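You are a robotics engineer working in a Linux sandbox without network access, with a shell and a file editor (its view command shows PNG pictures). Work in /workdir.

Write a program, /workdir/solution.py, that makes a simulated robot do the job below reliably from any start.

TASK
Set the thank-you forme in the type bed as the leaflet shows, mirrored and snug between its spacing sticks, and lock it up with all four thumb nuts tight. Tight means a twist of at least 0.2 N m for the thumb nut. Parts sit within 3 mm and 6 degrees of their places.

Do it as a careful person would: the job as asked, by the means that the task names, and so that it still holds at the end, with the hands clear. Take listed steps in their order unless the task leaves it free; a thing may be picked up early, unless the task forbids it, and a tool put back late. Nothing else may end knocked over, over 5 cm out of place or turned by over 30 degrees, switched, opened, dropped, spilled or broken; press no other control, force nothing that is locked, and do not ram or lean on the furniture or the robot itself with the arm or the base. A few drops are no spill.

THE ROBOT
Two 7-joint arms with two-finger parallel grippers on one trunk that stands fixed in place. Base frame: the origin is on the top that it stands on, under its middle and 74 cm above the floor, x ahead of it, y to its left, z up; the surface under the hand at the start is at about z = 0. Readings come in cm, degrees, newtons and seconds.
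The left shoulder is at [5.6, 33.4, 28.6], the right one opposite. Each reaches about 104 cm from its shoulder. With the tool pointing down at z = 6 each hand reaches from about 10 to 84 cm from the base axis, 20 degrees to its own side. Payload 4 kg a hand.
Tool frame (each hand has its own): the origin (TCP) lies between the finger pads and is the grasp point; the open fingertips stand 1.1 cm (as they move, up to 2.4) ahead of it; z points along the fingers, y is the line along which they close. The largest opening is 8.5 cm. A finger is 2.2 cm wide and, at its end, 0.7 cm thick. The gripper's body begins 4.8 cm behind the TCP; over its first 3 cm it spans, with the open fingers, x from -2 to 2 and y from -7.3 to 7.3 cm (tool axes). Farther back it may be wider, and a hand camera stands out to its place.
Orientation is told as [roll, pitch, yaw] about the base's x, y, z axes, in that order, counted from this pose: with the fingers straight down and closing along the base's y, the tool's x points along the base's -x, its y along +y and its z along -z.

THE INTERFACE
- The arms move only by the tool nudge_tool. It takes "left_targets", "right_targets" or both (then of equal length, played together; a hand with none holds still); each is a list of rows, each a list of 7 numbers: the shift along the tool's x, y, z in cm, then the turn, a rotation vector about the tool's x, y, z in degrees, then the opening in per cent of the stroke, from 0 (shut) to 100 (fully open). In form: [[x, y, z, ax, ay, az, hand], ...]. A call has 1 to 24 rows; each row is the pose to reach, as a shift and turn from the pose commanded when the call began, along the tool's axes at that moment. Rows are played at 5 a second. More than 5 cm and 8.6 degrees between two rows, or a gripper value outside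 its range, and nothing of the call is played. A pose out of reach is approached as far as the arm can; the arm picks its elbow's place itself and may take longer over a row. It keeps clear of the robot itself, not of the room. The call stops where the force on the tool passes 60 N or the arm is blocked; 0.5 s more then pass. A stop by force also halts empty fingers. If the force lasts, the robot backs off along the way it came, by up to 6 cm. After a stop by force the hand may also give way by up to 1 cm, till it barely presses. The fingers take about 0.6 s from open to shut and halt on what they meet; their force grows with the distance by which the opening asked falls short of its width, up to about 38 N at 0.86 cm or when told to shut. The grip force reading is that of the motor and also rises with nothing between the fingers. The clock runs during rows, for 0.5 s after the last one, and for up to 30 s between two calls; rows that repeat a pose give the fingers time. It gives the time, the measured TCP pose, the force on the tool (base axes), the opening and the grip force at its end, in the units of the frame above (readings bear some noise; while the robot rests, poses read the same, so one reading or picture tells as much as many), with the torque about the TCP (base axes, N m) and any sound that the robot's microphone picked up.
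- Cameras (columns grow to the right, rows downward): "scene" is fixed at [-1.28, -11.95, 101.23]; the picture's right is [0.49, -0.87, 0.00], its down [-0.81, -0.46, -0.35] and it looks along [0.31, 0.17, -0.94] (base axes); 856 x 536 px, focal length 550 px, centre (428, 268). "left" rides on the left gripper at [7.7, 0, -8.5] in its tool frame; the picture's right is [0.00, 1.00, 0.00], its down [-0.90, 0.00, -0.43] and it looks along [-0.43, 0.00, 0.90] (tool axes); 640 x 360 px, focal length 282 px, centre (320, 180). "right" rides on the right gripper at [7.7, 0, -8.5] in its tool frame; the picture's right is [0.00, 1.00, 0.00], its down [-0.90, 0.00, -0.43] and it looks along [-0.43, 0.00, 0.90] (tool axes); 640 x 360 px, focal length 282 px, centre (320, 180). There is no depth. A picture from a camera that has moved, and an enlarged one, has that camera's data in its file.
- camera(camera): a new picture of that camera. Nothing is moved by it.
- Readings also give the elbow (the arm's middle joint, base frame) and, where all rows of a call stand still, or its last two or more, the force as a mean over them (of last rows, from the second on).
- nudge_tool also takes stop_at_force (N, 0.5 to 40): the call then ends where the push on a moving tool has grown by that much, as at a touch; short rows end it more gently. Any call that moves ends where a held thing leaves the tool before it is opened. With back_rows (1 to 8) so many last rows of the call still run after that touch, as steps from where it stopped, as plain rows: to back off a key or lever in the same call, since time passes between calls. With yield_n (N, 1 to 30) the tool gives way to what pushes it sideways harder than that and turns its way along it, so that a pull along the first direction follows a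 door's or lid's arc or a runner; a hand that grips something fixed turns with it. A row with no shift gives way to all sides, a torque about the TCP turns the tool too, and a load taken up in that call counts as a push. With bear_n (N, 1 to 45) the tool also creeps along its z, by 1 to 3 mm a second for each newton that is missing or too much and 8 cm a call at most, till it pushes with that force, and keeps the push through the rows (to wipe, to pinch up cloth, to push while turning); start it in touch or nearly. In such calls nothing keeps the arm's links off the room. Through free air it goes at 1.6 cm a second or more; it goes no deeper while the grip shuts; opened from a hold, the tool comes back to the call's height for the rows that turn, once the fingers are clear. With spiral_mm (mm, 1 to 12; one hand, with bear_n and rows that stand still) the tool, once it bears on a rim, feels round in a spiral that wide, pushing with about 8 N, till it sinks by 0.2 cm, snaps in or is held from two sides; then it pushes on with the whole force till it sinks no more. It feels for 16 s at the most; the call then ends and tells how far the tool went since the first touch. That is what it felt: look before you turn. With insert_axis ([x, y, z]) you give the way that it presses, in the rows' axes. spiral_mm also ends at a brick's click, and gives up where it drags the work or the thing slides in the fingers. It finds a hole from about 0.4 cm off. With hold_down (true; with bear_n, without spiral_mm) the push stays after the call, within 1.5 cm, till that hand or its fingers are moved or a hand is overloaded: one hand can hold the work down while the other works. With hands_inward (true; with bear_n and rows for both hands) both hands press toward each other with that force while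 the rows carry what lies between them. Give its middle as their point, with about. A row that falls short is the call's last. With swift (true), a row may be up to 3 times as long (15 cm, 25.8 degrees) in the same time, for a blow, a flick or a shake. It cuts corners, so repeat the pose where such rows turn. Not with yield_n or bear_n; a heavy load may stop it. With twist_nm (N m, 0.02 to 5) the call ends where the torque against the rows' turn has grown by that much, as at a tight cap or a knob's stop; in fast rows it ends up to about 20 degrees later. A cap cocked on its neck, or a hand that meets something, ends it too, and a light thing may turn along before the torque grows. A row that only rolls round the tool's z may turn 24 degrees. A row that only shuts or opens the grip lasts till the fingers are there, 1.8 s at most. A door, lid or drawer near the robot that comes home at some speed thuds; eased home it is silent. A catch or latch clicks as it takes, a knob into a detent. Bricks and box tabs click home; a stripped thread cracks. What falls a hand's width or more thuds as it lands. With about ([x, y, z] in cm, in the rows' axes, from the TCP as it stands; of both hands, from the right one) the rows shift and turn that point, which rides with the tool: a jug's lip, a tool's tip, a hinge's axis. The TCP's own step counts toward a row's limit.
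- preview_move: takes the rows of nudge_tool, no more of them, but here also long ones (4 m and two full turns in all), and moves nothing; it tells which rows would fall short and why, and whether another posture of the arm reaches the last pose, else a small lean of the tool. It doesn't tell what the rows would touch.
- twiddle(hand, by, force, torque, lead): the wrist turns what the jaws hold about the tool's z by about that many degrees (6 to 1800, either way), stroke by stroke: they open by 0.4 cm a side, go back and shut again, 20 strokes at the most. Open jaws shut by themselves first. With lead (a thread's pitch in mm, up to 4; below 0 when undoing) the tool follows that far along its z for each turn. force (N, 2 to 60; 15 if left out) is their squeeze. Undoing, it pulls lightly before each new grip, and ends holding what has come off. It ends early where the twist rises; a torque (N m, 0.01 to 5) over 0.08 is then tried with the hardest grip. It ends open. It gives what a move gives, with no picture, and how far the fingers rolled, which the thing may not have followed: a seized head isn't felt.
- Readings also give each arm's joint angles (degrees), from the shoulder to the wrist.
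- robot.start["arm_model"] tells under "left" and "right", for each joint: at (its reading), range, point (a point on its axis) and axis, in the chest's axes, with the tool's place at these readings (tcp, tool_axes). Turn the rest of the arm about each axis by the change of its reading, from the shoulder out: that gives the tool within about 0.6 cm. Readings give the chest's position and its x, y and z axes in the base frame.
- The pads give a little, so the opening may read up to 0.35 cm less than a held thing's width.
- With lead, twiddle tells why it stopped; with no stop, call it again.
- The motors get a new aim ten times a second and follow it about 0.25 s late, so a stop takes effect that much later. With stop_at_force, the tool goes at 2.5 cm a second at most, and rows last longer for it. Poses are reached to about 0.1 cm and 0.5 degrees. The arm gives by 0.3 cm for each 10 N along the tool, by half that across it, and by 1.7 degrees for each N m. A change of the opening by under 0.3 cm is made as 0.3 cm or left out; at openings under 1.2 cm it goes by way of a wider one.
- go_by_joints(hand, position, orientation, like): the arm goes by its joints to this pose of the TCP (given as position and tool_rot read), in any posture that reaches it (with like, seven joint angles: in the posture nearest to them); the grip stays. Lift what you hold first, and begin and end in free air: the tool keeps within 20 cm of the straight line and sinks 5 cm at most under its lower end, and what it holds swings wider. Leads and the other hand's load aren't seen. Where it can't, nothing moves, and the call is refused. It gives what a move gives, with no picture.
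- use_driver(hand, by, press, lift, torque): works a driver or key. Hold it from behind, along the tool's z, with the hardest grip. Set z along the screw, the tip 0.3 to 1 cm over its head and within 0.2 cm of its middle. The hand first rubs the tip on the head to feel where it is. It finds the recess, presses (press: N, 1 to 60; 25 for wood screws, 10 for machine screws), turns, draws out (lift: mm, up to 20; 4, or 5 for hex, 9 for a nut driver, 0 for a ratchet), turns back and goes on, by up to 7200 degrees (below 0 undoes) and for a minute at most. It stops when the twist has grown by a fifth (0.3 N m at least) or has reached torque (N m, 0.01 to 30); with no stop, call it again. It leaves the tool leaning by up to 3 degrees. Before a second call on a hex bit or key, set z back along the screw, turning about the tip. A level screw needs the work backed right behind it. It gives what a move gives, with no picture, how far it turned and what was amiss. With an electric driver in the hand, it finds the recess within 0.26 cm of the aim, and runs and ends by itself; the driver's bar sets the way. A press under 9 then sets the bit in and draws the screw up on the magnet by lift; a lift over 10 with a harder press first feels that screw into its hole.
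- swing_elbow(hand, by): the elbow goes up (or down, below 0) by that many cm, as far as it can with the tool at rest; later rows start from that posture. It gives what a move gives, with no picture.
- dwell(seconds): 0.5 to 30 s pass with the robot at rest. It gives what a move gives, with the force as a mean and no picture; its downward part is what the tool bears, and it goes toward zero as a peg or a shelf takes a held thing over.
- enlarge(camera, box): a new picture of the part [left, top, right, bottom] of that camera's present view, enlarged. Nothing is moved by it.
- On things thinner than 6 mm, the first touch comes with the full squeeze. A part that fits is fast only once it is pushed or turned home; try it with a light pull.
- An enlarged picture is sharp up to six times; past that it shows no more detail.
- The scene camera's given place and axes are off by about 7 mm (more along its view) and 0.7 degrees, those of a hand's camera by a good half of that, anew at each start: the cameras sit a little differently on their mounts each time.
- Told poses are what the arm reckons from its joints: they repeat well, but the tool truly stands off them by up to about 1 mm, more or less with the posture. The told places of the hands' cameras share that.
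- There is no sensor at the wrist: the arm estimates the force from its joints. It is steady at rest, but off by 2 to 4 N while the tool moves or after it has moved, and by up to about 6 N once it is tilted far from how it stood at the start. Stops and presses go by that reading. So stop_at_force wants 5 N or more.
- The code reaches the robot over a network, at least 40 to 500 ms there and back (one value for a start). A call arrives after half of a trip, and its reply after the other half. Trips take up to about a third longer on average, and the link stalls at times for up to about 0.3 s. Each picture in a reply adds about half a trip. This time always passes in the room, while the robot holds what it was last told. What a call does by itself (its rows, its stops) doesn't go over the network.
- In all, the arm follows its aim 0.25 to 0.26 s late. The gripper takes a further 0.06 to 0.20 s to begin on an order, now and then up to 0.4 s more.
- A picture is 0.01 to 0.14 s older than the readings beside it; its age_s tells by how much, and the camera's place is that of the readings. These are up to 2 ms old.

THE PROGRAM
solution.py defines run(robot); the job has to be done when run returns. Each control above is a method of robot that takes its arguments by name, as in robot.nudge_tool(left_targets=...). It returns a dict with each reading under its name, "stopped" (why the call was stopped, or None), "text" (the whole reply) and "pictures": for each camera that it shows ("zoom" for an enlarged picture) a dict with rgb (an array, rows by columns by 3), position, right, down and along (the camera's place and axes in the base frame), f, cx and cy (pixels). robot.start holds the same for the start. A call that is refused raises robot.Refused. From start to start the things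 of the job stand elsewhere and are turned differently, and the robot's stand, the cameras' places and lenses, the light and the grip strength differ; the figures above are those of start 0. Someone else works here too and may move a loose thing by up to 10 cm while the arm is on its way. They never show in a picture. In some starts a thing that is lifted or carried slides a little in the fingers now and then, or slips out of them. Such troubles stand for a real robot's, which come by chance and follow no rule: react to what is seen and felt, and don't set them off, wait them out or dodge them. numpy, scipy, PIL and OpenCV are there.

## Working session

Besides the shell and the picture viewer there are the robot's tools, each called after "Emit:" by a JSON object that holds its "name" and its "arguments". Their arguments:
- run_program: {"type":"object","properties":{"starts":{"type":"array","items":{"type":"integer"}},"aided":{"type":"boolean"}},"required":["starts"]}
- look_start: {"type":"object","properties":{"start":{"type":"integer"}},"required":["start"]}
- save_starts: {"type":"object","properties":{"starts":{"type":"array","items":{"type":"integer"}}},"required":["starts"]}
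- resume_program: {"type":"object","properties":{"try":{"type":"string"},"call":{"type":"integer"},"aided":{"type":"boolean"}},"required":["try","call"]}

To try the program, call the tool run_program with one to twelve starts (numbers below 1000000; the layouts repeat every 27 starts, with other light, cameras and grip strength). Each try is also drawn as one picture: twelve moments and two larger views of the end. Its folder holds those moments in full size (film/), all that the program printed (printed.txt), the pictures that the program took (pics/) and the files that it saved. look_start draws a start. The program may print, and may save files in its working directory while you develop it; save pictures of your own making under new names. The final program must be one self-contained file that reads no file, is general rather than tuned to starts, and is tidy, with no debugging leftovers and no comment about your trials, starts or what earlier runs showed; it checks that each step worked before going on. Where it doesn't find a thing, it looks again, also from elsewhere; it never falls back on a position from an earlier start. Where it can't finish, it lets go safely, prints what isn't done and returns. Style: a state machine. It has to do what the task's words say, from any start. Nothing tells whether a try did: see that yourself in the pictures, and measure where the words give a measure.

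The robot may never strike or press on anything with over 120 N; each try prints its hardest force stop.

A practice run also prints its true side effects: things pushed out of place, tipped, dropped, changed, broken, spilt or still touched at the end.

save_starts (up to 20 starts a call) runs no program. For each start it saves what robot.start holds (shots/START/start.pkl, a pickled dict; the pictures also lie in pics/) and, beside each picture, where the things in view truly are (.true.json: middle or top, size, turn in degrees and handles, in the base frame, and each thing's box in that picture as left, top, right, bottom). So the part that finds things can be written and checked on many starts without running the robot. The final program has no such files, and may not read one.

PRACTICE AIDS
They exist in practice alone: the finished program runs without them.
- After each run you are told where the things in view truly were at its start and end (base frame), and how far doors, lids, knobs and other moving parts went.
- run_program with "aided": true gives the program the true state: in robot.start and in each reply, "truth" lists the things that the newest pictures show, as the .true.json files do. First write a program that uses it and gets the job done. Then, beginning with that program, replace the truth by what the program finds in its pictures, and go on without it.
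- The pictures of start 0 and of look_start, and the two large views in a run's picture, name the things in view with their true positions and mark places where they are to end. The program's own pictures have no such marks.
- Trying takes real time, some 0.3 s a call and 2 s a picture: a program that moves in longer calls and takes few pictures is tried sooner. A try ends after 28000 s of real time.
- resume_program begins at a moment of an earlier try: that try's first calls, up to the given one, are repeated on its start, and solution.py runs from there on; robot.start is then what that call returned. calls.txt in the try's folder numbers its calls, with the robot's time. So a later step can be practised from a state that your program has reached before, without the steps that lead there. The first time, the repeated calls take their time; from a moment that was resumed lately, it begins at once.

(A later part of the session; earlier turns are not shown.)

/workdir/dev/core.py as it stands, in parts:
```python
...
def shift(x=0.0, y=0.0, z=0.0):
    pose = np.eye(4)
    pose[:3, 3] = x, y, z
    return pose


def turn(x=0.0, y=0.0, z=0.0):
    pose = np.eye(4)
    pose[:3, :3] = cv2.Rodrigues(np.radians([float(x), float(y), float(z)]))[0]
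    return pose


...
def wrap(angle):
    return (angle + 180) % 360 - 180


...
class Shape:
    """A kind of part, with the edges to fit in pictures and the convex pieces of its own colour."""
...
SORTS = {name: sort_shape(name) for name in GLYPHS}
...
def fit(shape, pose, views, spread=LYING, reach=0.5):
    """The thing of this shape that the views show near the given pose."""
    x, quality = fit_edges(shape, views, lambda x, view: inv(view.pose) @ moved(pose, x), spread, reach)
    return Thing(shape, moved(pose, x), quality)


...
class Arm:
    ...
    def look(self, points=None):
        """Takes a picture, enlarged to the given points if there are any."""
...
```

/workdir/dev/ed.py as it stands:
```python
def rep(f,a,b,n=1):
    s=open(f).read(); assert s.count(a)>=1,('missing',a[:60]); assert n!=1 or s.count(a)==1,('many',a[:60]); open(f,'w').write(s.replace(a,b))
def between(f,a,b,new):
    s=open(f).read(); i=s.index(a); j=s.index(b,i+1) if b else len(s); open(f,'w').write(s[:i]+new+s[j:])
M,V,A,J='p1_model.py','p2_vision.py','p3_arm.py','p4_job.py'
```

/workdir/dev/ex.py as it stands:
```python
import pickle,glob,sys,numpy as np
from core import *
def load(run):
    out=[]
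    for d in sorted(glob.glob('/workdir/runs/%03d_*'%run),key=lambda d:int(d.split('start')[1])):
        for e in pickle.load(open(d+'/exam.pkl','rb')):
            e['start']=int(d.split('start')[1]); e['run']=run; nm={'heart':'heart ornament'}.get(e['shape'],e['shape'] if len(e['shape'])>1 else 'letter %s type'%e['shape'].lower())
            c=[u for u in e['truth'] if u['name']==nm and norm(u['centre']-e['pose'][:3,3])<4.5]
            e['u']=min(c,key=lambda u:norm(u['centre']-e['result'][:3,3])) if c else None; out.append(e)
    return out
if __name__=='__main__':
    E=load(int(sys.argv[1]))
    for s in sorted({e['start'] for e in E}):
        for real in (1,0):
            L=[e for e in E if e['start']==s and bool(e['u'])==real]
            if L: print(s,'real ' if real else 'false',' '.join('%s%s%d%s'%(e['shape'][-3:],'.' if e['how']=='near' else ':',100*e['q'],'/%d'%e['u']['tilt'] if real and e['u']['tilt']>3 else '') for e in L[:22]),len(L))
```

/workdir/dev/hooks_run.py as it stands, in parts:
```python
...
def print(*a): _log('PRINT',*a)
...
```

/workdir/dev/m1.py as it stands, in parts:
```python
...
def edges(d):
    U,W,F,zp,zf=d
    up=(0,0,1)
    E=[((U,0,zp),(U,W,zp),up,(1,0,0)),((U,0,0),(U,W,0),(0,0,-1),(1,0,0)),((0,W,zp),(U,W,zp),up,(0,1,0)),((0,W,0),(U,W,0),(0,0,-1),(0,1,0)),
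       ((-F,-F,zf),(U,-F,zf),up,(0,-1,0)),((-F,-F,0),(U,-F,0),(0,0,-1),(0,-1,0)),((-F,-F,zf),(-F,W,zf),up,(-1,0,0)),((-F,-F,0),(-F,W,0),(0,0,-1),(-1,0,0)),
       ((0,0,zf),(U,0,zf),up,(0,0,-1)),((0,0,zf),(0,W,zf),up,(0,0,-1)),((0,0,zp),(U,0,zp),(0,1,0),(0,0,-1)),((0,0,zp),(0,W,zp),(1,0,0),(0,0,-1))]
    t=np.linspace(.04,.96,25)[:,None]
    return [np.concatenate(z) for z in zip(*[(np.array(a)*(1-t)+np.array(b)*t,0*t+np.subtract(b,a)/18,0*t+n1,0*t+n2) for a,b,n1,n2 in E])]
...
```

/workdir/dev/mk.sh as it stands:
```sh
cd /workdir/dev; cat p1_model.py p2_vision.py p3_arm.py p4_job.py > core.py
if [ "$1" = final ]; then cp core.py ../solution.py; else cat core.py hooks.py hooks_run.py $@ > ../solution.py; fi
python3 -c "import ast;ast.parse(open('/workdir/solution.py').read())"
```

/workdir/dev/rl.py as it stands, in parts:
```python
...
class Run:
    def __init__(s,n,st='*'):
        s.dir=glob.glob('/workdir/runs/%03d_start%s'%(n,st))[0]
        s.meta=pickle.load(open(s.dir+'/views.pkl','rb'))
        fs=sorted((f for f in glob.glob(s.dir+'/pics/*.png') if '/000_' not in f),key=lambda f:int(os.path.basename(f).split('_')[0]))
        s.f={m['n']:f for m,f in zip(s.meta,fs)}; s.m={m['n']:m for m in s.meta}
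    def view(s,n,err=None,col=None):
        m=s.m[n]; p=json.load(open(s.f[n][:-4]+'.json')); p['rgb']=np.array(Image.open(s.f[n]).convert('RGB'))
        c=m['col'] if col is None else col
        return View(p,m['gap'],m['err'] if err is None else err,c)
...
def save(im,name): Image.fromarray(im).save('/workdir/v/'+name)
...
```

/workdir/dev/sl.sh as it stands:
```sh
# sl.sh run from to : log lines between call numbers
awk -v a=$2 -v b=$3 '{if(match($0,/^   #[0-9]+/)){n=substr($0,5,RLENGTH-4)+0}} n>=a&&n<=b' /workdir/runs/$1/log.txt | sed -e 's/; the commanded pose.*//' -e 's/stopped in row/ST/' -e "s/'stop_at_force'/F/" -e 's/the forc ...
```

Emit:
{"name": "run_program", "arguments": {"starts": [12,13,14,15,16,17,18,19,1,2,7,10], "aided": true}}

```text
start 12: the program ran to its end; ended at 1972 s after 662 calls; force stops 0; side effects: none; picture: runs/014_start12/film.png
truly, at the start (base frame, cm): spacing stick middle [17.5, 23.7, 0.7], turned -10.0 degrees; letter t type middle [57.3, 43.8, 1.7], turned -156.0 degrees; letter h type middle [71.1, 42.2, 1.7], turned 24.0 degrees; letter a type middle [49.0, 47.7, 1.7], turned -153.0 degrees; letter n type middle [59.9, 52.6, 1.7], turned -156.0 degrees; letter k type middle [54.6, 34.9, 1.7], turned 22.0 degrees; spacing stick middle [22.7, 13.2, 0.7], turned -118.0 degrees; heart ornament middle [68.2, 48.6, 1.7], turned -160.0 degrees; letter y type middle [65.6, 39.8, 1.7], turned -156.0 degrees; letter o type middle [54.4, 50.2, 1.7], turned -154.0 degrees; letter u type middle [51.8, 41.3, 1.7], turned 24.0 degrees; heart ornament middle [65.4, 55.0, 1.7], turned 28.0 degrees; spacing stick middle [25.4, 3.0, 0.7], turned -131.0 degrees; lock bar middle [36.3, -1.8, 0.7], turned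 -20.0 degrees; lock bar middle [8.0, -10.3, 0.7], turned -116.0 degrees; thumb nut middle [6.8, 13.1, 0.8], turned -169.0 degrees
truly, at the end (base frame, cm): spacing stick middle [42.2, 18.4, 1.7], turned 45.0 degrees; letter t type middle [43.3, 9.8, 2.2], turned -135.0 degrees; letter h type middle [45.2, 11.6, 2.2], turned -135.0 degrees; letter a type middle [47.1, 13.5, 2.2], turned -135.0 degrees; letter n type middle [49.0, 15.4, 2.2], turned -135.0 degrees; letter k type middle [50.8, 17.2, 2.2], turned -135.0 degrees; spacing stick middle [45.5, 15.2, 1.7], turned -135.0 degrees; heart ornament middle [40.0, 13.0, 2.2], turned -135.0 degrees; letter y type middle [41.8, 14.8, 2.2], turned -135.0 degrees; letter o type middle [43.7, 16.7, 2.2], turned 45.0 degrees; letter u type middle [45.7, 18.6, 2.2], turned -135.0 degrees; heart ornament middle [47.6, 20.6, 2.2], turned -135.0 degrees; spacing stick middle [48.8, 11.9, 1.7], turned 45.0 degrees; lock bar middle [51.9, 21.6, 1.7], turned 135.0 degrees; lock bar middle [40.0, 20.8, 1.7], turned -136.0 degrees; thumb nut middle [41.4, 23.8, 3.1], turned -163.0 degrees

start 13: the program ran to its end; ended at 2373 s after 741 calls; force stops 0; side effects: none; picture: runs/014_start13/film.png
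truly, at the start (base frame, cm): spacing stick middle [17.0, -26.7, 0.7], turned -110.0 degrees; letter t type middle [28.9, 23.5, 1.7], turned -89.0 degrees; letter h type middle [35.6, 35.6, 1.7], turned 91.0 degrees; letter a type middle [22.1, 17.3, 1.7], turned -86.0 degrees; letter n type middle [21.8, 29.3, 1.7], turned -89.0 degrees; letter k type middle [36.0, 17.6, 1.7], turned 89.0 degrees; spacing stick middle [25.3, -20.9, 0.7], turned -86.0 degrees; heart ornament middle [28.6, 35.5, 1.7], turned -93.0 degrees; letter y type middle [35.8, 29.6, 1.7], turned -89.0 degrees; letter o type middle [21.9, 23.3, 1.7], turned -87.0 degrees; letter u type middle [29.0, 17.5, 1.7], turned 91.0 degrees; heart ornament middle [21.6, 35.3, 1.7], turned 95.0 degrees; spacing stick middle [31.3, -19.2, 0.7], turned -73.0 degrees; lock bar middle [39.7, -18.8, 0.7], turned -106.0 degrees; lock bar middle [16.5, -7.7, 0.7], turned -123.0 degrees; thumb nut middle [17.6, -38.8, 0.8], turned -58.0 degrees
truly, at the end (base frame, cm): spacing stick middle [31.8, -2.1, 1.7], turned -90.0 degrees; letter t type middle [38.7, -7.4, 2.2], turned -90.0 degrees; letter h type middle [38.7, -4.8, 2.2], turned -90.0 degrees; letter a type middle [38.7, -2.1, 2.2], turned -90.0 degrees; letter n type middle [38.7, 0.6, 2.2], turned -90.0 degrees; letter k type middle [38.7, 3.1, 2.2], turned -90.0 degrees; spacing stick middle [36.4, -2.1, 1.7], turned -90.0 degrees; heart ornament middle [34.1, -7.5, 2.2], turned -90.0 degrees; letter y type middle [34.1, -5.0, 2.2], turned -90.0 degrees; letter o type middle [34.1, -2.3, 2.2], turned -90.0 degrees; letter u type middle [34.1, 0.5, 2.2], turned -90.0 degrees; heart ornament middle [34.1, 3.2, 2.2], turned -90.0 degrees; spacing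 stick middle [41.0, -2.1, 1.7], turned -90.0 degrees; lock bar middle [28.5, -2.0, 1.7], turned -90.0 degrees; lock bar middle [36.4, 7.0, 1.7], turned 180.0 degrees; thumb nut middle [27.4, 1.1, 3.1], turned -98.0 degrees

start 14: the program ran to its end; ended at 1910 s after 632 calls; force stops 0; side effects: none; picture: runs/014_start14/film.png
truly, at the start (base frame, cm): spacing stick middle [16.3, 29.1, 0.7], turned -158.0 degrees; letter t type middle [51.1, 50.4, 1.7], turned -142.0 degrees; letter h type middle [64.9, 52.2, 1.7], turned 38.0 degrees; letter a type middle [42.1, 52.2, 1.7], turned -139.0 degrees; letter n type middle [51.6, 59.6, 1.7], turned -142.0 degrees; letter k type middle [50.7, 41.1, 1.7], turned 36.0 degrees; spacing stick middle [17.2, 19.6, 0.7], turned -125.0 degrees; heart ornament middle [60.6, 57.7, 1.7], turned -146.0 degrees; letter y type middle [60.1, 48.5, 1.7], turned -142.0 degrees; letter o type middle [46.8, 55.9, 1.7], turned -140.0 degrees; letter u type middle [46.4, 46.7, 1.7], turned 38.0 degrees; heart ornament middle [56.3, 63.2, 1.7], turned 42.0 degrees; spacing stick middle [21.4, 12.8, 0.7], turned -131.0 degrees; lock bar middle [34.7, 1.8, 0.7], turned 45.0 degrees; lock bar middle [33.2, 36.9, 0.7], turned -65.0 degrees; thumb nut middle [11.5, -7.5, 0.8], turned -130.0 degrees
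truly, at the end (base frame, cm): spacing stick middle [38.7, 21.9, 1.7], turned -135.0 degrees; letter t type middle [39.8, 13.3, 2.2], turned -135.0 degrees; letter h type middle [41.6, 15.1, 2.2], turned -135.0 degrees; letter a type middle [43.5, 17.0, 2.2], turned -135.0 degrees; letter n type middle [45.4, 18.9, 2.2], turned -135.0 degrees; letter k type middle [47.2, 20.7, 2.2], turned -135.0 degrees; spacing stick middle [41.9, 18.7, 1.7], turned -135.0 degrees; heart ornament middle [36.5, 16.5, 2.2], turned -135.0 degrees; letter y type middle [38.3, 18.3, 2.2], turned -135.0 degrees; letter o type middle [40.2, 20.2, 2.2], turned -135.0 degrees; letter u type middle [42.2, 22.2, 2.2], turned -135.0 degrees; heart ornament middle [44.1, 24.1, 2.2], turned -135.0 degrees; spacing stick middle [45.2, 15.4, 1.7], turned -135.0 degrees; lock bar middle [36.4, 24.2, 1.7], turned -135.0 degrees; lock bar middle [48.3, 25.2, 1.7], turned 135.0 degrees; thumb nut middle [33.3, 22.8, 3.1], turned -74.0 degrees

start 15: the program ran to its end; ended at 1854 s after 652 calls; force stops 0; side effects: none; picture: runs/014_start15/film.png
truly, at the start (base frame, cm): spacing stick middle [14.5, 21.8, 0.7], turned -141.0 degrees; letter t type middle [51.1, 51.4, 1.7], turned -136.0 degrees; letter h type middle [64.6, 54.6, 1.7], turned 44.0 degrees; letter a type middle [42.0, 52.3, 1.7], turned -133.0 degrees; letter n type middle [50.6, 60.6, 1.7], turned -136.0 degrees; letter k type middle [51.6, 42.2, 1.7], turned 42.0 degrees; spacing stick middle [13.1, 13.5, 0.7], turned -136.0 degrees; heart ornament middle [59.8, 59.7, 1.7], turned -140.0 degrees; letter y type middle [60.3, 50.5, 1.7], turned -136.0 degrees; letter o type middle [46.3,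 56.5, 1.7], turned -134.0 degrees; letter u type middle [46.8, 47.3, 1.7], turned 44.0 degrees; heart ornament middle [55.0, 64.8, 1.7], turned 48.0 degrees; spacing stick middle [24.5, 11.3, 0.7], turned -133.0 degrees; lock bar middle [24.0, 38.4, 0.7], turned -151.0 degrees; lock bar middle [25.9, -4.0, 0.7], turned 48.0 degrees; thumb nut middle [16.9, 3.2, 0.8], turned -156.0 degrees
truly, at the end (base frame, cm): spacing stick middle [38.4, 22.2, 1.7], turned 45.0 degrees; letter t type middle [36.3, 16.8, 2.2], turned -135.0 degrees; letter h type middle [38.1, 18.6, 2.2], turned -135.0 degrees; letter a type middle [40.0, 20.6, 2.2], turned -135.0 degrees; letter n type middle [41.9, 22.4, 2.2], turned -135.0 degrees; letter k type middle [43.7, 24.3, 2.2], turned -135.0 degrees; spacing stick middle [35.1, 25.5, 1.7], turned -135.0 degrees; heart ornament middle [33.0, 20.0, 2.2], turned -135.0 degrees; letter y type middle [34.8, 21.8, 2.2], turned -135.0 degrees; letter o type middle [36.7, 23.7, 2.2], turned 45.0 degrees; letter u type middle [38.7, 25.7, 2.2], turned -135.0 degrees; heart ornament middle [40.6, 27.6, 2.2], turned -135.0 degrees; spacing stick middle [41.7, 19.0, 1.7], turned -135.0 degrees; lock bar middle [44.8, 28.7, 1.7], turned 135.0 degrees; lock bar middle [32.9, 27.8, 1.7], turned -135.0 degrees; thumb nut middle [43.4, 31.8, 3.1], turned -100.0 degrees

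start 16: the program ran to its end; ended at 2069 s after 669 calls; force stops 0; side effects: none; picture: runs/014_start16/film.png
truly, at the start (base frame, cm): spacing stick middle [25.4, -13.7, 0.7], turned -73.0 degrees; letter t type middle [37.3, 30.0, 1.7], turned -93.0 degrees; letter h type middle [44.9, 41.6, 1.7], turned 87.0 degrees; letter a type middle [30.1, 24.3, 1.7], turned -90.0 degrees; letter n type middle [30.6, 36.3, 1.7], turned -93.0 degrees; letter k type middle [44.0, 23.6, 1.7], turned 85.0 degrees; spacing stick middle [30.9, -13.3, 0.7], turned -91.0 degrees; heart ornament middle [37.9, 41.9, 1.7], turned -97.0 degrees; letter y type middle [44.6, 35.6, 1.7], turned -93.0 degrees; letter o type middle [30.3, 30.3, 1.7], turned -91.0 degrees; letter u type middle [37.1, 24.0, 1.7], turned 87.0 degrees; heart ornament middle [30.9, 42.3, 1.7], turned 91.0 degrees; spacing stick middle [34.3, -16.6, 0.7], turned -95.0 degrees; lock bar middle [20.6, 1.1, 0.7], turned -166.0 degrees; lock bar middle [44.2, -15.7, 0.7], turned 23.0 degrees; thumb nut middle [18.8, -28.2, 0.8], turned -60.0 degrees
truly, at the end (base frame, cm): spacing stick middle [36.8, 2.9, 1.7], turned -90.0 degrees; letter t type middle [43.7, -2.4, 2.2], turned -90.0 degrees; letter h type middle [43.7, 0.1, 2.2], turned 90.0 degrees; letter a type middle [43.7, 2.9, 2.2], turned -90.0 degrees; letter n type middle [43.7, 5.6, 2.2], turned -90.0 degrees; letter k type middle [43.7, 8.2, 2.2], turned -90.0 degrees; spacing stick middle [46.0, 2.9, 1.7], turned -90.0 degrees; heart ornament middle [39.1, -2.5, 2.2], turned -90.0 degrees; letter y type middle [39.1, 0.0, 2.2], turned -90.0 degrees; letter o type middle [39.1, 2.7, 2.2], turned -90.0 degrees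; letter u type middle [39.1, 5.5, 2.2], turned -90.0 degrees; heart ornament middle [39.1, 8.2, 2.2], turned -90.0 degrees; spacing stick middle [41.4, 2.9, 1.7], turned -90.0 degrees; lock bar middle [41.4, 12.0, 1.7], turned -179.0 degrees; lock bar middle [33.5, 3.0, 1.7], turned -91.0 degrees; thumb nut middle [32.4, 6.1, 3.1], turned -85.0 degrees

start 17: the program ran to its end; ended at 1863 s after 701 calls; force stops 0; side effects: none; picture: runs/014_start17/film.png
truly, at the start (base frame, cm): spacing stick middle [18.2, -18.2, 0.7], turned -126.0 degrees; letter t type middle [36.9, 29.8, 1.7], turned -94.0 degrees; letter h type middle [44.8, 41.2, 1.7], turned 86.0 degrees; letter a type middle [29.4, 24.3, 1.7], turned -91.0 degrees; letter n type middle [30.4, 36.3, 1.7], turned -94.0 degrees; letter k type middle [43.4, 23.2, 1.7], turned 84.0 degrees; spacing stick middle [25.2, -27.2, 0.7], turned -94.0 degrees; heart ornament middle [37.8, 41.7, 1.7], turned -98.0 degrees; letter y type middle [44.3, 35.2, 1.7], turned -94.0 degrees; letter o type middle [29.9, 30.3, 1.7], turned -92.0 degrees; letter u type middle [36.4, 23.8, 1.7], turned 86.0 degrees; heart ornament middle [30.8, 42.3, 1.7], turned 90.0 degrees; spacing stick middle [30.6, -21.1, 0.7], turned -73.0 degrees; lock bar middle [40.6, -19.0, 0.7], turned -131.0 degrees; lock bar middle [54.0, -33.9, 0.7], turned -11.0 degrees; thumb nut middle [14.6, -34.8, 0.8], turned -59.0 degrees
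truly, at the end (base frame, cm): spacing stick middle [36.5, -2.1, 1.7], turned -90.0 degrees; letter t type middle [38.8, -7.4, 2.2], turned -90.0 degrees; letter h type middle [38.8, -4.9, 2.2], turned -90.0 degrees; letter a type middle [38.8, -2.1, 2.2], turned -90.0 degrees; letter n type middle [38.8, 0.5, 2.2], turned -90.0 degrees; letter k type middle [38.8, 3.1, 2.2], turned -90.0 degrees; spacing stick middle [31.8, -2.1, 1.7], turned -90.0 degrees; heart ornament middle [34.2, -7.5, 2.2], turned -90.0 degrees; letter y type middle [34.2, -4.9, 2.2], turned -90.0 degrees; letter o type middle [34.2, -2.3, 2.2], turned 90.0 degrees; letter u type middle [34.2, 0.6, 2.2], turned -90.0 degrees; heart ornament middle [34.2, 3.3, 2.2], turned -90.0 degrees; spacing stick middle [41.1, -2.1, 1.7], turned -90.0 degrees; lock bar middle [36.4, 7.0, 1.7], turned -180.0 degrees; lock bar middle [28.6, -2.0, 1.7], turned -90.0 degrees; thumb nut middle [33.2, 8.2, 3.1], turned -68.0 degrees

start 18: the program ran to its end; ended at 2236 s after 700 calls; force stops 0; side effects: none; picture: runs/014_start18/film.png
truly, at the start (base frame, cm): spacing stick middle [20.5, -17.3, 0.7], turned -60.0 degrees; letter t type middle [38.6, 30.9, 1.7], turned -88.0 degrees; letter h type middle [45.2, 43.1, 1.7], turned 92.0 degrees; letter a type middle [31.7, 24.7, 1.7], turned -85.0 degrees; letter n type middle [31.4, 36.7, 1.7], turned -88.0 degrees; letter k type middle [45.7, 25.1, 1.7], turned 90.0 degrees; spacing stick middle [40.1, -13.8, 0.7], turned -75.0 degrees; heart ornament middle [38.2, 42.9, 1.7], turned -92.0 degrees; letter y type middle [45.4, 37.1, 1.7], turned -88.0 degrees; letter o type middle [31.6, 30.7, 1.7], turned -86.0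 degrees; letter u type middle [38.7, 24.9, 1.7], turned 92.0 degrees; heart ornament middle [31.2, 42.7, 1.7], turned 96.0 degrees; spacing stick middle [33.7, -17.0, 0.7], turned -79.0 degrees; lock bar middle [47.3, -16.3, 0.7], turned -82.0 degrees; lock bar middle [38.9, -45.3, 0.7], turned 71.0 degrees; thumb nut middle [18.4, -32.7, 0.8], turned 159.0 degrees
truly, at the end (base frame, cm): spacing stick middle [36.8, 2.9, 1.7], turned -90.0 degrees; letter t type middle [43.7, -2.5, 2.2], turned -90.0 degrees; letter h type middle [43.7, 0.1, 2.2], turned -90.0 degrees; letter a type middle [43.7, 2.8, 2.2], turned -90.0 degrees; letter n type middle [43.7, 5.4, 2.2], turned -90.0 degrees; letter k type middle [43.7, 8.0, 2.2], turned -90.0 degrees; spacing stick middle [46.0, 2.9, 1.7], turned -90.0 degrees; heart ornament middle [39.1, -2.5, 2.2], turned -90.0 degrees; letter y type middle [39.1, 0.0, 2.2], turned -90.0 degrees; letter o type middle [39.1, 2.7, 2.2], turned -90.0 degrees; letter u type middle [39.1, 5.5, 2.2], turned -90.0 degrees; heart ornament middle [39.1, 8.2, 2.2], turned -90.0 degrees; spacing stick middle [41.4, 2.9, 1.7], turned -90.0 degrees; lock bar middle [41.4, 12.0, 1.7], turned 179.0 degrees; lock bar middle [33.6, 2.9, 1.7], turned -90.0 degrees; thumb nut middle [32.4, 6.1, 3.1], turned 59.0 degrees

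start 19: the program ran to its end; ended at 1932 s after 718 calls; force stops 0; side effects: none; picture: runs/014_start19/film.png
truly, at the start (base frame, cm): spacing stick middle [15.3, -11.9, 0.7], turned -85.0 degrees; letter t type middle [35.3, 31.3, 1.7], turned -71.0 degrees; letter h type middle [38.1, 44.9, 1.7], turned 109.0 degrees; letter a type middle [30.6, 23.3, 1.7], turned -68.0 degrees; letter n type middle [26.8, 34.7, 1.7], turned -71.0 degrees; letter k type middle [43.9, 27.8, 1.7], turned 107.0 degrees; spacing stick middle [23.3, -13.0, 0.7], turned -118.0 degrees; heart ornament middle [31.5, 42.6, 1.7], turned -75.0 degrees; letter y type middle [40.0, 39.2, 1.7], turned -71.0 degrees; letter o type middle [28.7, 29.0, 1.7], turned -69.0 degrees; letter u type middle [37.2, 25.6, 1.7], turned 109.0 degrees; heart ornament middle [24.9, 40.4, 1.7], turned 113.0 degrees; spacing stick middle [30.6, -22.5, 0.7], turned -96.0 degrees; lock bar middle [51.2, -15.1, 0.7], turned 39.0 degrees; lock bar middle [58.5, -26.5, 0.7], turned -179.0 degrees; thumb nut middle [17.9, -26.2, 0.8], turned 108.0 degrees
truly, at the end (base frame, cm): spacing stick middle [37.5, 3.1, 1.7], turned -94.0 degrees; letter t type middle [44.0, -2.7, 2.2], turned -94.0 degrees; letter h type middle [44.2, -0.2, 2.2], turned -94.0 degrees; letter a type middle [44.4, 2.6, 2.2], turned -94.0 degrees; letter n type middle [44.6, 5.2, 2.2], turned -94.0 degrees; letter k type middle [44.7, 7.7, 2.2], turned -94.0 degrees; spacing stick middle [46.7, 2.5, 1.7], turned -94.0 degrees; heart ornament middle [40.2, 8.2, 2.2], turned -94.0 degrees; letter y type middle [39.6, 0.1, 2.2], turned -94.0 degrees; letter o type middle [39.8, 2.7, 2.2], turned 86.0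 degrees; letter u type middle [40.0, 5.6, 2.2], turned -94.0 degrees; heart ornament middle [39.4, -2.5, 2.2], turned -94.0 degrees; spacing stick middle [42.1, 2.8, 1.7], turned -94.0 degrees; lock bar middle [42.7, 11.8, 1.7], turned 176.0 degrees; lock bar middle [34.3, 3.2, 1.7], turned -94.0 degrees; thumb nut middle [33.3, 6.6, 3.1], turned 83.0 degrees

start 1: the program ran to its end; ended at 1557 s after 873 calls; force stops 0; side effects: none; picture: runs/014_start1/film.png
truly, at the start (base frame, cm): spacing stick middle [13.9, 10.9, 0.7], turned -136.0 degrees; letter t type middle [54.1, 36.9, 1.7], turned -145.0 degrees; letter h type middle [68.0, 38.0, 1.7], turned 35.0 degrees; letter a type middle [45.2, 39.2, 1.7], turned -142.0 degrees; letter n type middle [55.1, 46.0, 1.7], turned -145.0 degrees; letter k type middle [53.2, 27.7, 1.7], turned 33.0 degrees; spacing stick middle [15.3, 8.0, 0.7], turned -135.0 degrees; heart ornament middle [64.0, 43.7, 1.7], turned -149.0 degrees; letter y type middle [63.1, 34.6, 1.7], turned -145.0 degrees; letter o type middle [50.1, 42.6, 1.7], turned -143.0 degrees; letter u type middle [49.2, 33.4, 1.7], turned 35.0 degrees; heart ornament middle [60.0, 49.5, 1.7], turned 39.0 degrees; spacing stick middle [28.0, -3.5, 0.7], turned 62.0 degrees; lock bar middle [21.6, 27.9, 0.7], turned 100.0 degrees; lock bar middle [8.7, 20.3, 0.7], turned -142.0 degrees; thumb nut middle [2.3, 8.3, 0.8], turned -172.0 degrees
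truly, at the end (base frame, cm): spacing stick middle [35.1, 18.4, 1.7], turned -135.0 degrees; letter t type middle [36.3, 9.8, 2.2], turned -135.0 degrees; letter h type middle [38.1, 11.6, 2.2], turned -135.0 degrees; letter a type middle [40.1, 13.6, 2.2], turned -135.0 degrees; letter n type middle [41.9, 15.4, 2.2], turned -135.0 degrees; letter k type middle [43.7, 17.2, 2.2], turned -135.0 degrees; spacing stick middle [38.4, 15.2, 1.7], turned -135.0 degrees; heart ornament middle [33.0, 13.0, 2.2], turned -135.0 degrees; letter y type middle [34.8, 14.8, 2.2], turned -135.0 degrees; letter o type middle [36.7, 16.7, 2.2], turned -135.0 degrees; letter u type middle [38.7, 18.7, 2.2], turned -135.0 degrees; heart ornament middle [40.6, 20.6, 2.2], turned -135.0 degrees; spacing stick middle [41.7, 11.9, 1.7], turned -135.0 degrees; lock bar middle [44.8, 21.6, 1.7], turned 135.0 degrees; lock bar middle [32.9, 20.7, 1.7], turned -135.0 degrees; thumb nut middle [34.3, 23.8, 3.7], turned -123.0 degrees

start 2: the program ran to its end; ended at 2150 s after 900 calls; force stops 0; side effects: none; picture: runs/014_start2/film.png
truly, at the start (base frame, cm): spacing stick middle [22.4, 24.1, 0.7], turned -103.0 degrees; letter t type middle [55.5, 46.0, 1.7], turned -114.0 degrees; letter h type middle [66.7, 54.2, 1.7], turned 66.0 degrees; letter a type middle [46.7, 43.4, 1.7], turned -111.0 degrees; letter n type middle [51.5, 54.4, 1.7], turned -114.0 degrees; letter k type middle [59.5, 37.7, 1.7], turned 64.0 degrees; spacing stick middle [15.1, 8.3, 0.7], turned -145.0 degrees; heart ornament middle [60.3, 57.0, 1.7], turned -118.0 degrees; letter y type middle [64.3, 48.7, 1.7], turned -114.0 degrees; letter o type middle [49.1, 48.9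, 1.7], turned -112.0 degrees; letter u type middle [53.1, 40.6, 1.7], turned 66.0 degrees; heart ornament middle [53.9, 59.8, 1.7], turned 70.0 degrees; spacing stick middle [22.0, 8.4, 0.7], turned -137.0 degrees; lock bar middle [30.4, 4.9, 0.7], turned 121.0 degrees; lock bar middle [4.2, -9.5, 0.7], turned -131.0 degrees; thumb nut middle [1.6, 11.4, 0.8], turned -121.0 degrees
truly, at the end (base frame, cm): spacing stick middle [45.2, 15.4, 1.7], turned -135.0 degrees; letter t type middle [39.8, 13.3, 2.2], turned -135.0 degrees; letter h type middle [41.6, 15.1, 2.2], turned -135.0 degrees; letter a type middle [43.6, 17.0, 2.2], turned -135.0 degrees; letter n type middle [45.4, 18.9, 2.2], turned -135.0 degrees; letter k type middle [47.2, 20.7, 2.2], turned -135.0 degrees; spacing stick middle [38.7, 21.9, 1.7], turned -135.0 degrees; heart ornament middle [44.1, 24.1, 2.2], turned -135.0 degrees; letter y type middle [38.3, 18.3, 2.2], turned -135.0 degrees; letter o type middle [40.2, 20.2, 2.2], turned -135.0 degrees; letter u type middle [42.2, 22.2, 2.2], turned -135.0 degrees; heart ornament middle [36.5, 16.5, 2.2], turned -135.0 degrees; spacing stick middle [42.0, 18.7, 1.7], turned -135.0 degrees; lock bar middle [48.4, 25.2, 1.7], turned 135.0 degrees; lock bar middle [36.5, 24.2, 2.9], turned -135.0 degrees; thumb nut middle [1.6, 11.4, 0.8], turned -121.0 degrees

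start 7: the program ran to its end; ended at 1942 s after 1309 calls; force stops 0; side effects: none; picture: runs/014_start7/film.png
truly, at the start (base frame, cm): spacing stick middle [24.4, 26.4, 0.7], turned -127.0 degrees; letter t type middle [68.3, 43.7, 1.7], turned -127.0 degrees; letter h type middle [81.1, 49.1, 1.7], turned 53.0 degrees; letter a type middle [59.1, 43.1, 1.7], turned -124.0 degrees; letter n type middle [66.4, 52.7, 1.7], turned -127.0 degrees; letter k type middle [70.3, 34.7, 1.7], turned 51.0 degrees; spacing stick middle [24.9, 18.7, 0.7], turned -131.0 degrees; heart ornament middle [75.6, 53.3, 1.7], turned -131.0 degrees; letter y type middle [77.5, 44.3, 1.7], turned -127.0 degrees; letter o type middle [62.7, 47.9, 1.7], turned -125.0 degrees; letter u type middle [64.7, 38.9, 1.7], turned 53.0 degrees; heart ornament middle [70.0, 57.5, 1.7], turned 57.0 degrees; spacing stick middle [30.3, 14.4, 0.7], turned -131.0 degrees; lock bar middle [41.7, 12.4, 0.7], turned -70.0 degrees; lock bar middle [36.8, -2.7, 0.7], turned 34.0 degrees; thumb nut middle [17.2, 25.6, 0.8], turned -129.0 degrees
truly, at the end (base frame, cm): spacing stick middle [49.0, 25.8, 1.7], turned -135.0 degrees; letter t type middle [46.9, 20.4, 2.2], turned -135.0 degrees; letter h type middle [48.7, 22.2, 2.2], turned -135.0 degrees; letter a type middle [50.6, 24.1, 2.2], turned -135.0 degrees; letter n type middle [52.5, 26.0, 2.2], turned -135.0 degrees; letter k type middle [54.3, 27.8, 2.2], turned -135.0 degrees; spacing stick middle [45.6, 29.2, 1.7], turned -135.0 degrees; heart ornament middle [51.2, 31.2, 2.2], turned -135.0 degrees; letter y type middle [45.4, 25.4, 2.2], turned -135.0 degrees; letter o type middle [47.2, 27.3, 2.2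], turned 45.0 degrees; letter u type middle [49.2, 29.3, 2.2], turned -135.0 degrees; heart ornament middle [43.6, 23.6, 2.2], turned -135.0 degrees; spacing stick middle [52.3, 22.5, 1.7], turned -135.0 degrees; lock bar middle [55.4, 32.3, 1.7], turned 135.0 degrees; lock bar middle [43.5, 31.4, 1.7], turned -135.0 degrees; thumb nut middle [58.5, 30.8, 3.7], turned 64.0 degrees

start 10: the program ran to its end; ended at 1859 s after 882 calls; force stops 0; side effects: none; picture: runs/014_start10/film.png
truly, at the start (base frame, cm): spacing stick middle [19.6, 29.9, 0.7], turned -97.0 degrees; letter t type middle [64.4, 47.4, 1.7], turned -164.0 degrees; letter h type middle [77.9, 44.0, 1.7], turned 16.0 degrees; letter a type middle [56.7, 52.4, 1.7], turned -161.0 degrees; letter n type middle [68.2, 55.8, 1.7], turned -164.0 degrees; letter k type middle [60.6, 39.0, 1.7], turned 14.0 degrees; spacing stick middle [20.4, 13.9, 0.7], turned -167.0 degrees; heart ornament middle [75.9, 50.7, 1.7], turned -168.0 degrees; letter y type middle [72.1, 42.3, 1.7], turned -164.0 degrees; letter o type middle [62.4, 54.1, 1.7], turned -162.0 degrees; letter u type middle [58.6, 45.7, 1.7], turned 16.0 degrees; heart ornament middle [74.0, 57.4, 1.7], turned 20.0 degrees; spacing stick middle [24.5, 7.0, 0.7], turned -127.0 degrees; lock bar middle [40.5, 6.1, 0.7], turned -8.0 degrees; lock bar middle [26.8, -19.4, 0.7], turned 40.0 degrees; thumb nut middle [11.1, 0.4, 0.8], turned -88.0 degrees
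truly, at the end (base frame, cm): spacing stick middle [45.8, 22.0, 1.7], turned -135.0 degrees; letter t type middle [46.9, 13.3, 2.2], turned -135.0 degrees; letter h type middle [48.7, 15.1, 2.2], turned -135.0 degrees; letter a type middle [50.6, 17.1, 2.2], turned -135.0 degrees; letter n type middle [52.5, 18.9, 2.2], turned -135.0 degrees; letter k type middle [54.3, 20.7, 2.2], turned -135.0 degrees; spacing stick middle [49.0, 18.7, 1.7], turned 45.0 degrees; heart ornament middle [43.6, 16.5, 2.2], turned -135.0 degrees; letter y type middle [45.4, 18.4, 2.2], turned -135.0 degrees; letter o type middle [47.3, 20.3, 2.2], turned -135.0 degrees; letter u type middle [49.3, 22.3, 2.2], turned -135.0 degrees; heart ornament middle [51.2, 24.2, 2.2], turned -135.0 degrees; spacing stick middle [52.3, 15.5, 1.7], turned 45.0 degrees; lock bar middle [55.4, 25.2, 1.7], turned 135.0 degrees; lock bar middle [43.4, 24.2, 1.7], turned -135.0 degrees; thumb nut middle [40.4, 22.8, 3.7], turned 64.0 degrees
```

```bash
cd /workdir/dev; python3 sm.py 14 | cut -c1-420
```

```text
1 stick1#75:apc*RSapcduk H1#154:aSapcdapsk stick2#283:apc*RSapcduk O2#386:apc*RSIapcdapcdapsk side#560:Iapc!RSapcbk foot#612:Iapcdapc*RSapcbk nut2#690:apc*RSapcdIapcnkt nut3#768:apcdapcnkt nut4#794:apcdapc*RSapcdapcnktIF! 
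     {'carry: the part has slipped out of the fingers': 1, 'The forme is set and locked up.': 1, 'END real 1529': 1}
2 stick1#75:aSapc*RSapcduk T1#151:apc*RSapcdapsk A1#242:apc*RSapsk N1#290:Iapc*RSapcdapsk stick2#382:apc*RSapcduk U2#519:apc*RSapcdapsk heart2#587:Iapcdapsk side#653:Iapc*RS foot#690:Iapcdapc*RSSSSSSSSSSSSSSSF! 
     {'Not done: foot lock bar, thumb nut 1, thumb nut 2, thumb nut 3, thumb ': 1, 'END real 2221': 1}
7 stick1#73:apc*RSapcduk T1#128:apc*RSapsk H1#178:ISSaaapc*RSIapcdapcdapcdapcdapsk N1#505:apc*RSapsk K1#558:Iapcdapsk stick2#589:apc*RSapcduk heart2#649:Iapc*RSapcdapsk Y2#722:Iapcdapsk O2#754:apc*RSIapcdapcdapcdapsk U2#852:apc*RSIapcdaapcdapsk nut1#1050:apcdapcnkt nut2#1083:apc*R!RSapcdIS U2#1192:apsk nut2#1204:IS heart2#1236:apsk nut4#1279:apcnktIF! 
     {'recover: the part has slipped out of the fingers': 1, 'The forme is set and locked up.': 1, 'END real 2051': 1}
10 stick1#80:apc*RSapcduk T1#131:apc*RSapsk H1#177:Iaaapcdapsk stick2#286:apc*RSapcduk heart2#440:apc*RSapcdapcdapsk nut2#621:apc!RSIap!RSIapcdapcdap!RSIapcdapcnkt nut4#801:apcdapc*RSapcdapcnktIF! 
     {'carry: the part has slipped out of the fingers': 1, 'pick: the fingers did not close squarely on the thumb nut': 1, 'pick: the part has slipped out of the fingers': 1, 'The forme is set and locked up.': 1, 'END real 1719': 1}
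12 N1#181:aSapcdapsk foot#485:apcdapcbk nut3#571:apcdapcnktk nut4#614:apcnktkIF! 
     {'The forme is set and locked up.': 1, 'END real 2975': 1}
13 nut2#508:apc!RSapcdaapc!RSapcdapcdapcnktk nut3#626:apcdapcnktk nut4#671:apc!RSapcnktkIF! 
     {'carry: the part has slipped out of the fingers': 3, 'The forme is set and locked up.': 1, 'END real 2902': 1}
14 N1#181:Sapcdapsk nut4#575:apcnktktkIF! 
     {'The forme is set and locked up.': 1, 'END real 2734': 1}
15 side#426:Iapcdapcbk nut2#516:apcdapcnktk nut3#556:apcdapcnktk nut4#597:apcdapcnktkIF! 
     {'The forme is set and locked up.': 1, 'END real 2629': 1}
16 H1#142:aapcdapsk Y2#306:aSapcdapsk nut3#569:apc!RSapcnktk nut4#625:apcnktkIF! 
     {'carry: the part has slipped out of the fingers': 1, 'The forme is set and locked up.': 1, 'END real 2921': 1}
17 H1#141:Sapcdapsk foot#492:Sapcbk nut2#567:apcdapcnktk nut3#611:apcdaapcnktk nut4#654:apcnktkIF! 
     {'The forme is set and locked up.': 1, 'END real 2560': 1}
18 H1#134:Sapcdapsk nut3#554:apc!RSapcdapcnktk nut4#628:apcdapcnktktkIF! 
     {'carry: the part has slipped out of the fingers': 1, 'The forme is set and locked up.': 1, 'END real 3241': 1}
19 stick2#240:aSapcduk stick3#425:apc!RSIapcduk nut1#537:apc!RSIapcnktk nut2#598:apcnktktk nut4#674:apcnktkIF! 
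     {'carry: the part has slipped out of the fingers': 2, 'The forme is set and locked up.': 1, 'END real 2576': 1}
```

```bash
cd /workdir/dev && cat > t13.py <<'E'
from exv import *
import core,sys,time,re
H=SORTS['H']; bar=np.abs(H.edges[:,0,1])<0.3; bar&=(np.abs(H.edges[:,0,0])<0.22)
print(bar.sum(),len(bar))
H2=Shape('H','sort',H.size,np.vstack([H.edges]+[H.edges[bar]]*6))
for run,sts in [(13,range(12)),(14,[12,13,14,15,16,17,18,19,1,2,7,10])]:
  for st in sts:
    R=Run(run,st); log=open(R.dir+'/log.txt').read(); out=[]
    for m in list(re.finditer(r'#(\d+) look[^\n]*\n seen H \((\S+) (\S+) (\S+) y(\S+)',log))[:4]:
        n=int(m[1]); p=shift(*[float(m[k]) for k in(2,3,4)])@turn(z=float(m[5])); z=R.view(n)
        u=[u for u in R.m[n]['truth'] if u['name']=='letter h type'][0]
        if abs(wrap(float(m[5])-u['yaw']-180))>90: p=p@turn(z=180)
        d=lambda S:1000*(fit(S,p,[z],reach=.15).quality-fit(S,p@turn(z=180),[z],reach=.15).quality)
        out.append('%d/%d'%(d(H),d(H2)))
    print(st,*out,end=' | ')
E
python3 t13.py; echo; sh sl.sh 014_start2 712 790 170 | grep -E "silh|seen|thing |STATE|exam|INJ|fit" | head -24
```

```text
12 368
0 9/45 6/40 | 1 7/40 12/61 | 2 10/47 9/44 12/64 | 3 14/81 12/54 | 4 10/53 0/25 | 5 6/44 12/61 | 6 9/49 1/7 | 7 12/73 9/41 | 8 9/45 3/17 | 9 14/61 8/39 13/87 | 10 7/32 11/62 | 11 9/44 12/60 | 12 0/0 0/0 | 13 0/0 0/0 | 14 0/0 0/0 | 15 0/0 -6/-1 | 16 0/0 0/0 0/0 | 17 12/69 0/0 | 18 12/59 0/0 | 19 0/0 0/0 | 1 14/52 -1/-73 | 2 0/0 0/0 | 7 9/47 4/14 -6/-3 -28/3 | 10 0/0 0/0 0/1 -17/13 | 
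 seen lock bar (4.16 -9.54 0.63 y48.8 t0.0) q0.99 ~lock ba d(-0.04 -0.04 -0.07) y-0 tilt0
STATE pick foot lock bar #712 real 1291
STATE carry foot lock bar #714 real 1295
  fit measure_hold lock bar [-0.08, 0.03, -0.01, -0.02, 0.06, 0.13] q0.93
  fit measure_hold lock bar [-0.08, 0.03, -0.0, -0.02, 0.01, 0.14] q0.93
STATE put_down foot lock bar #721 real 1323
STATE choose foot lock bar #724 real 1330
STATE approach foot lock bar #724 real 1330
 seen lock bar (20.94 15.05 0.65 y138.4 t0.0) q1.00 ~lock ba d(-0.06 -0.05 -0.05) y0 tilt0
STATE pick foot lock bar #729 real 1337
STATE carry foot lock bar #731 real 1341
INJECTED foot lock bar u1.00 tumble False bed [ 6.5 13. ]
STATE recover foot lock bar #736 real 1352
STATE search foot lock bar #739 real 1356
  fit look_at_bed bed [0.07, -0.03, 0.01, 0.0, -0.0, -0.03] q0.67
  fit look_at_bed bed [-0.2, -0.76, 0.0, 0.0, 0.0, 0.3] q0.09
  fit look_at_bed bed [-1.62, 1.83, 0.0, 0.0, 0.0, -3.39] q0.09
  fit look_at_bed bed [-0.2, 0.24, 0.0, 0.0, -0.0, -5.91] q0.04
  fit look_at_bed bed [-0.19, -0.22, 0.0, 0.0, -0.0, -0.22] q0.14
  fit look_at_bed bed [-0.13, -0.13, 0.0, 0.0, -0.0, 0.25] q0.02
  fit look_at_bed bed [-0.16, -0.16, 0.0, 0.0, -0.0, 0.3] q0.01
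  fit look_at_bed bed [-0.16, -0.16, 0.0, 0.0, -0.0, 0.11] q0.02
  fit look_at_bed bed [-0.9, 0.82, 0.0, -0.0, 0.0, 2.47] q0.18
  fit look_at_bed bed [-0.52, 0.49, 0.0, 0.0, -0.0, 2.83] q0.09
```

```bash
cd /workdir/dev && python3 - <<'E'
from ed import *
rep('rl.py',"if '/000_' not in f)","if '/000_' not in f and 'scene' not in f)")
rep('hooks.py',"(who[0]=='look_at_bed' and 'best_fit' in names and q<0.6)","(who[0]=='look_at_bed' and reach>1 and q<0.6)")
rep('t13.py',"(13,range(12)),","")
E
python3 t13.py; echo; grep -c "best_fit" /workdir/solution.py; sh sl.sh 014_start2 739 790 170 | grep -E "silh|seen|thing |STATE|exam|INJ" | head -24
```

```text
12 368
0 9/45 6/40 | 1 7/40 12/61 | 2 10/47 9/44 12/64 | 3 14/81 12/54 | 4 10/53 0/25 | 5 6/44 12/61 | 6 9/49 1/7 | 7 12/73 9/41 | 8 9/45 3/17 | 9 14/61 8/39 13/87 | 10 7/32 11/62 | 11 9/44 12/60 | 12 13/73 7/43 | 13 9/45 10/25 | 14 13/70 -2/16 | 15 15/45 5/57 | 16 10/48 9/44 -2/-19 | 17 0/1 6/27 | 18 8/37 6/33 | 19 7/43 3/17 | 1 12/70 14/23 | 2 3/19 12/66 | 7 -7/-7 0/0 0/0 11/48 | 10 0/2 11/43 10/53 13/69 | 
8
STATE search foot lock bar #739 real 1356
 silhouette anywhere [745, 747, 751] from (36.50 24.09 1.65 y44.7 t0.0) -> lock bar (36.42 24.12 2.96 y44.8 t34.5) q0.96 ~lock ba d(-0.08 -0.08 0.06) y-0 tilt35 up [-0.  
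 examined ('lock bar (36.47 24.15 2.81 y-135.2 t34.2) q0.95 ~lock ba d(-0.03 -0.05 -0.09) y180 tilt35', array([ 0.  , -0.56,  0.83]))
  thing lock bar (36.47 24.15 2.81 y-135.2 t34.2) q0.95 ~lock ba d(-0.03 -0.05 -0.09) y180 tilt35
STATE choose foot lock bar #751 real 1387
STATE search foot lock bar #751 real 1400
 silhouette anywhere [757, 759, 761] from (35.98 23.77 2.00 y44.7 t0.0) -> lock bar (36.42 24.16 2.94 y-135.4 t33.5) q0.98 ~lock ba d(-0.08 -0.04 0.04) y180 tilt35 up [-0
 examined ('lock bar (36.47 24.15 2.89 y-135.2 t34.3) q0.90 ~lock ba d(-0.03 -0.05 -0.01) y180 tilt35', array([ 0.  , -0.56,  0.83]))
  thing lock bar (36.47 24.15 2.89 y-135.2 t34.3) q0.90 ~lock ba d(-0.03 -0.05 -0.01) y180 tilt35
STATE choose foot lock bar #761 real 1439
STATE search foot lock bar #761 real 1453
 silhouette anywhere [767, 769, 771] from (35.94 23.76 2.00 y44.7 t0.0) -> lock bar (36.41 24.17 2.92 y44.9 t33.1) q0.98 ~lock ba d(-0.09 -0.03 0.02) y-0 tilt35 up [-0.  
 examined ('lock bar (36.46 24.15 2.89 y44.9 t34.6) q0.91 ~lock ba d(-0.04 -0.05 -0.01) y-0 tilt35', array([-0.01,  0.57,  0.82]))
  thing lock bar (36.46 24.15 2.89 y44.9 t34.6) q0.91 ~lock ba d(-0.04 -0.05 -0.01) y-0 tilt35
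STATE choose foot lock bar #771 real 1491
STATE search foot lock bar #771 real 1505
 silhouette anywhere [777, 779, 781] from (35.98 23.78 2.00 y44.8 t0.0) -> lock bar (36.41 24.14 2.94 y44.9 t33.6) q0.98 ~lock ba d(-0.09 -0.06 0.04) y-0 tilt35 up [-0.  
 examined ('lock bar (36.46 24.15 2.92 y-135.2 t34.3) q0.86 ~lock ba d(-0.04 -0.05 0.02) y180 tilt35', array([ 0.  , -0.56,  0.83]))
  thing lock bar (36.46 24.15 2.92 y-135.2 t34.3) q0.86 ~lock ba d(-0.04 -0.05 0.02) y180 tilt35
STATE choose foot lock bar #781 real 1545
STATE search foot lock bar #781 real 1560Traceback (most recent call last):
  File "<stdin>", line 3, in <module>
  File "/workdir/dev/ed.py", line 2, in rep
    s=open(f).read(); assert s.count(a)>=1,('missing',a[:60]); assert n!=1 or s.count(a)==1,('many',a[:60]); open(f,'w').write(s.replace(a,b))
                             ^^^^^^^^^^^^^
AssertionError: ('missing', "(who[0]=='look_at_bed' and 'best_fit' in names and q<0.6)")
```

```bash
cd /workdir/dev && grep -n "if who" hooks.py; python3 - <<'E'
from exv import *
R=Run(14,2)
save(np.vstack([np.hstack([R.view(n).rgb.astype(np.uint8) for n in ns]) for ns in [(745,747),(751,761)]]),'a.png')
E
```

```text
(no output)
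```

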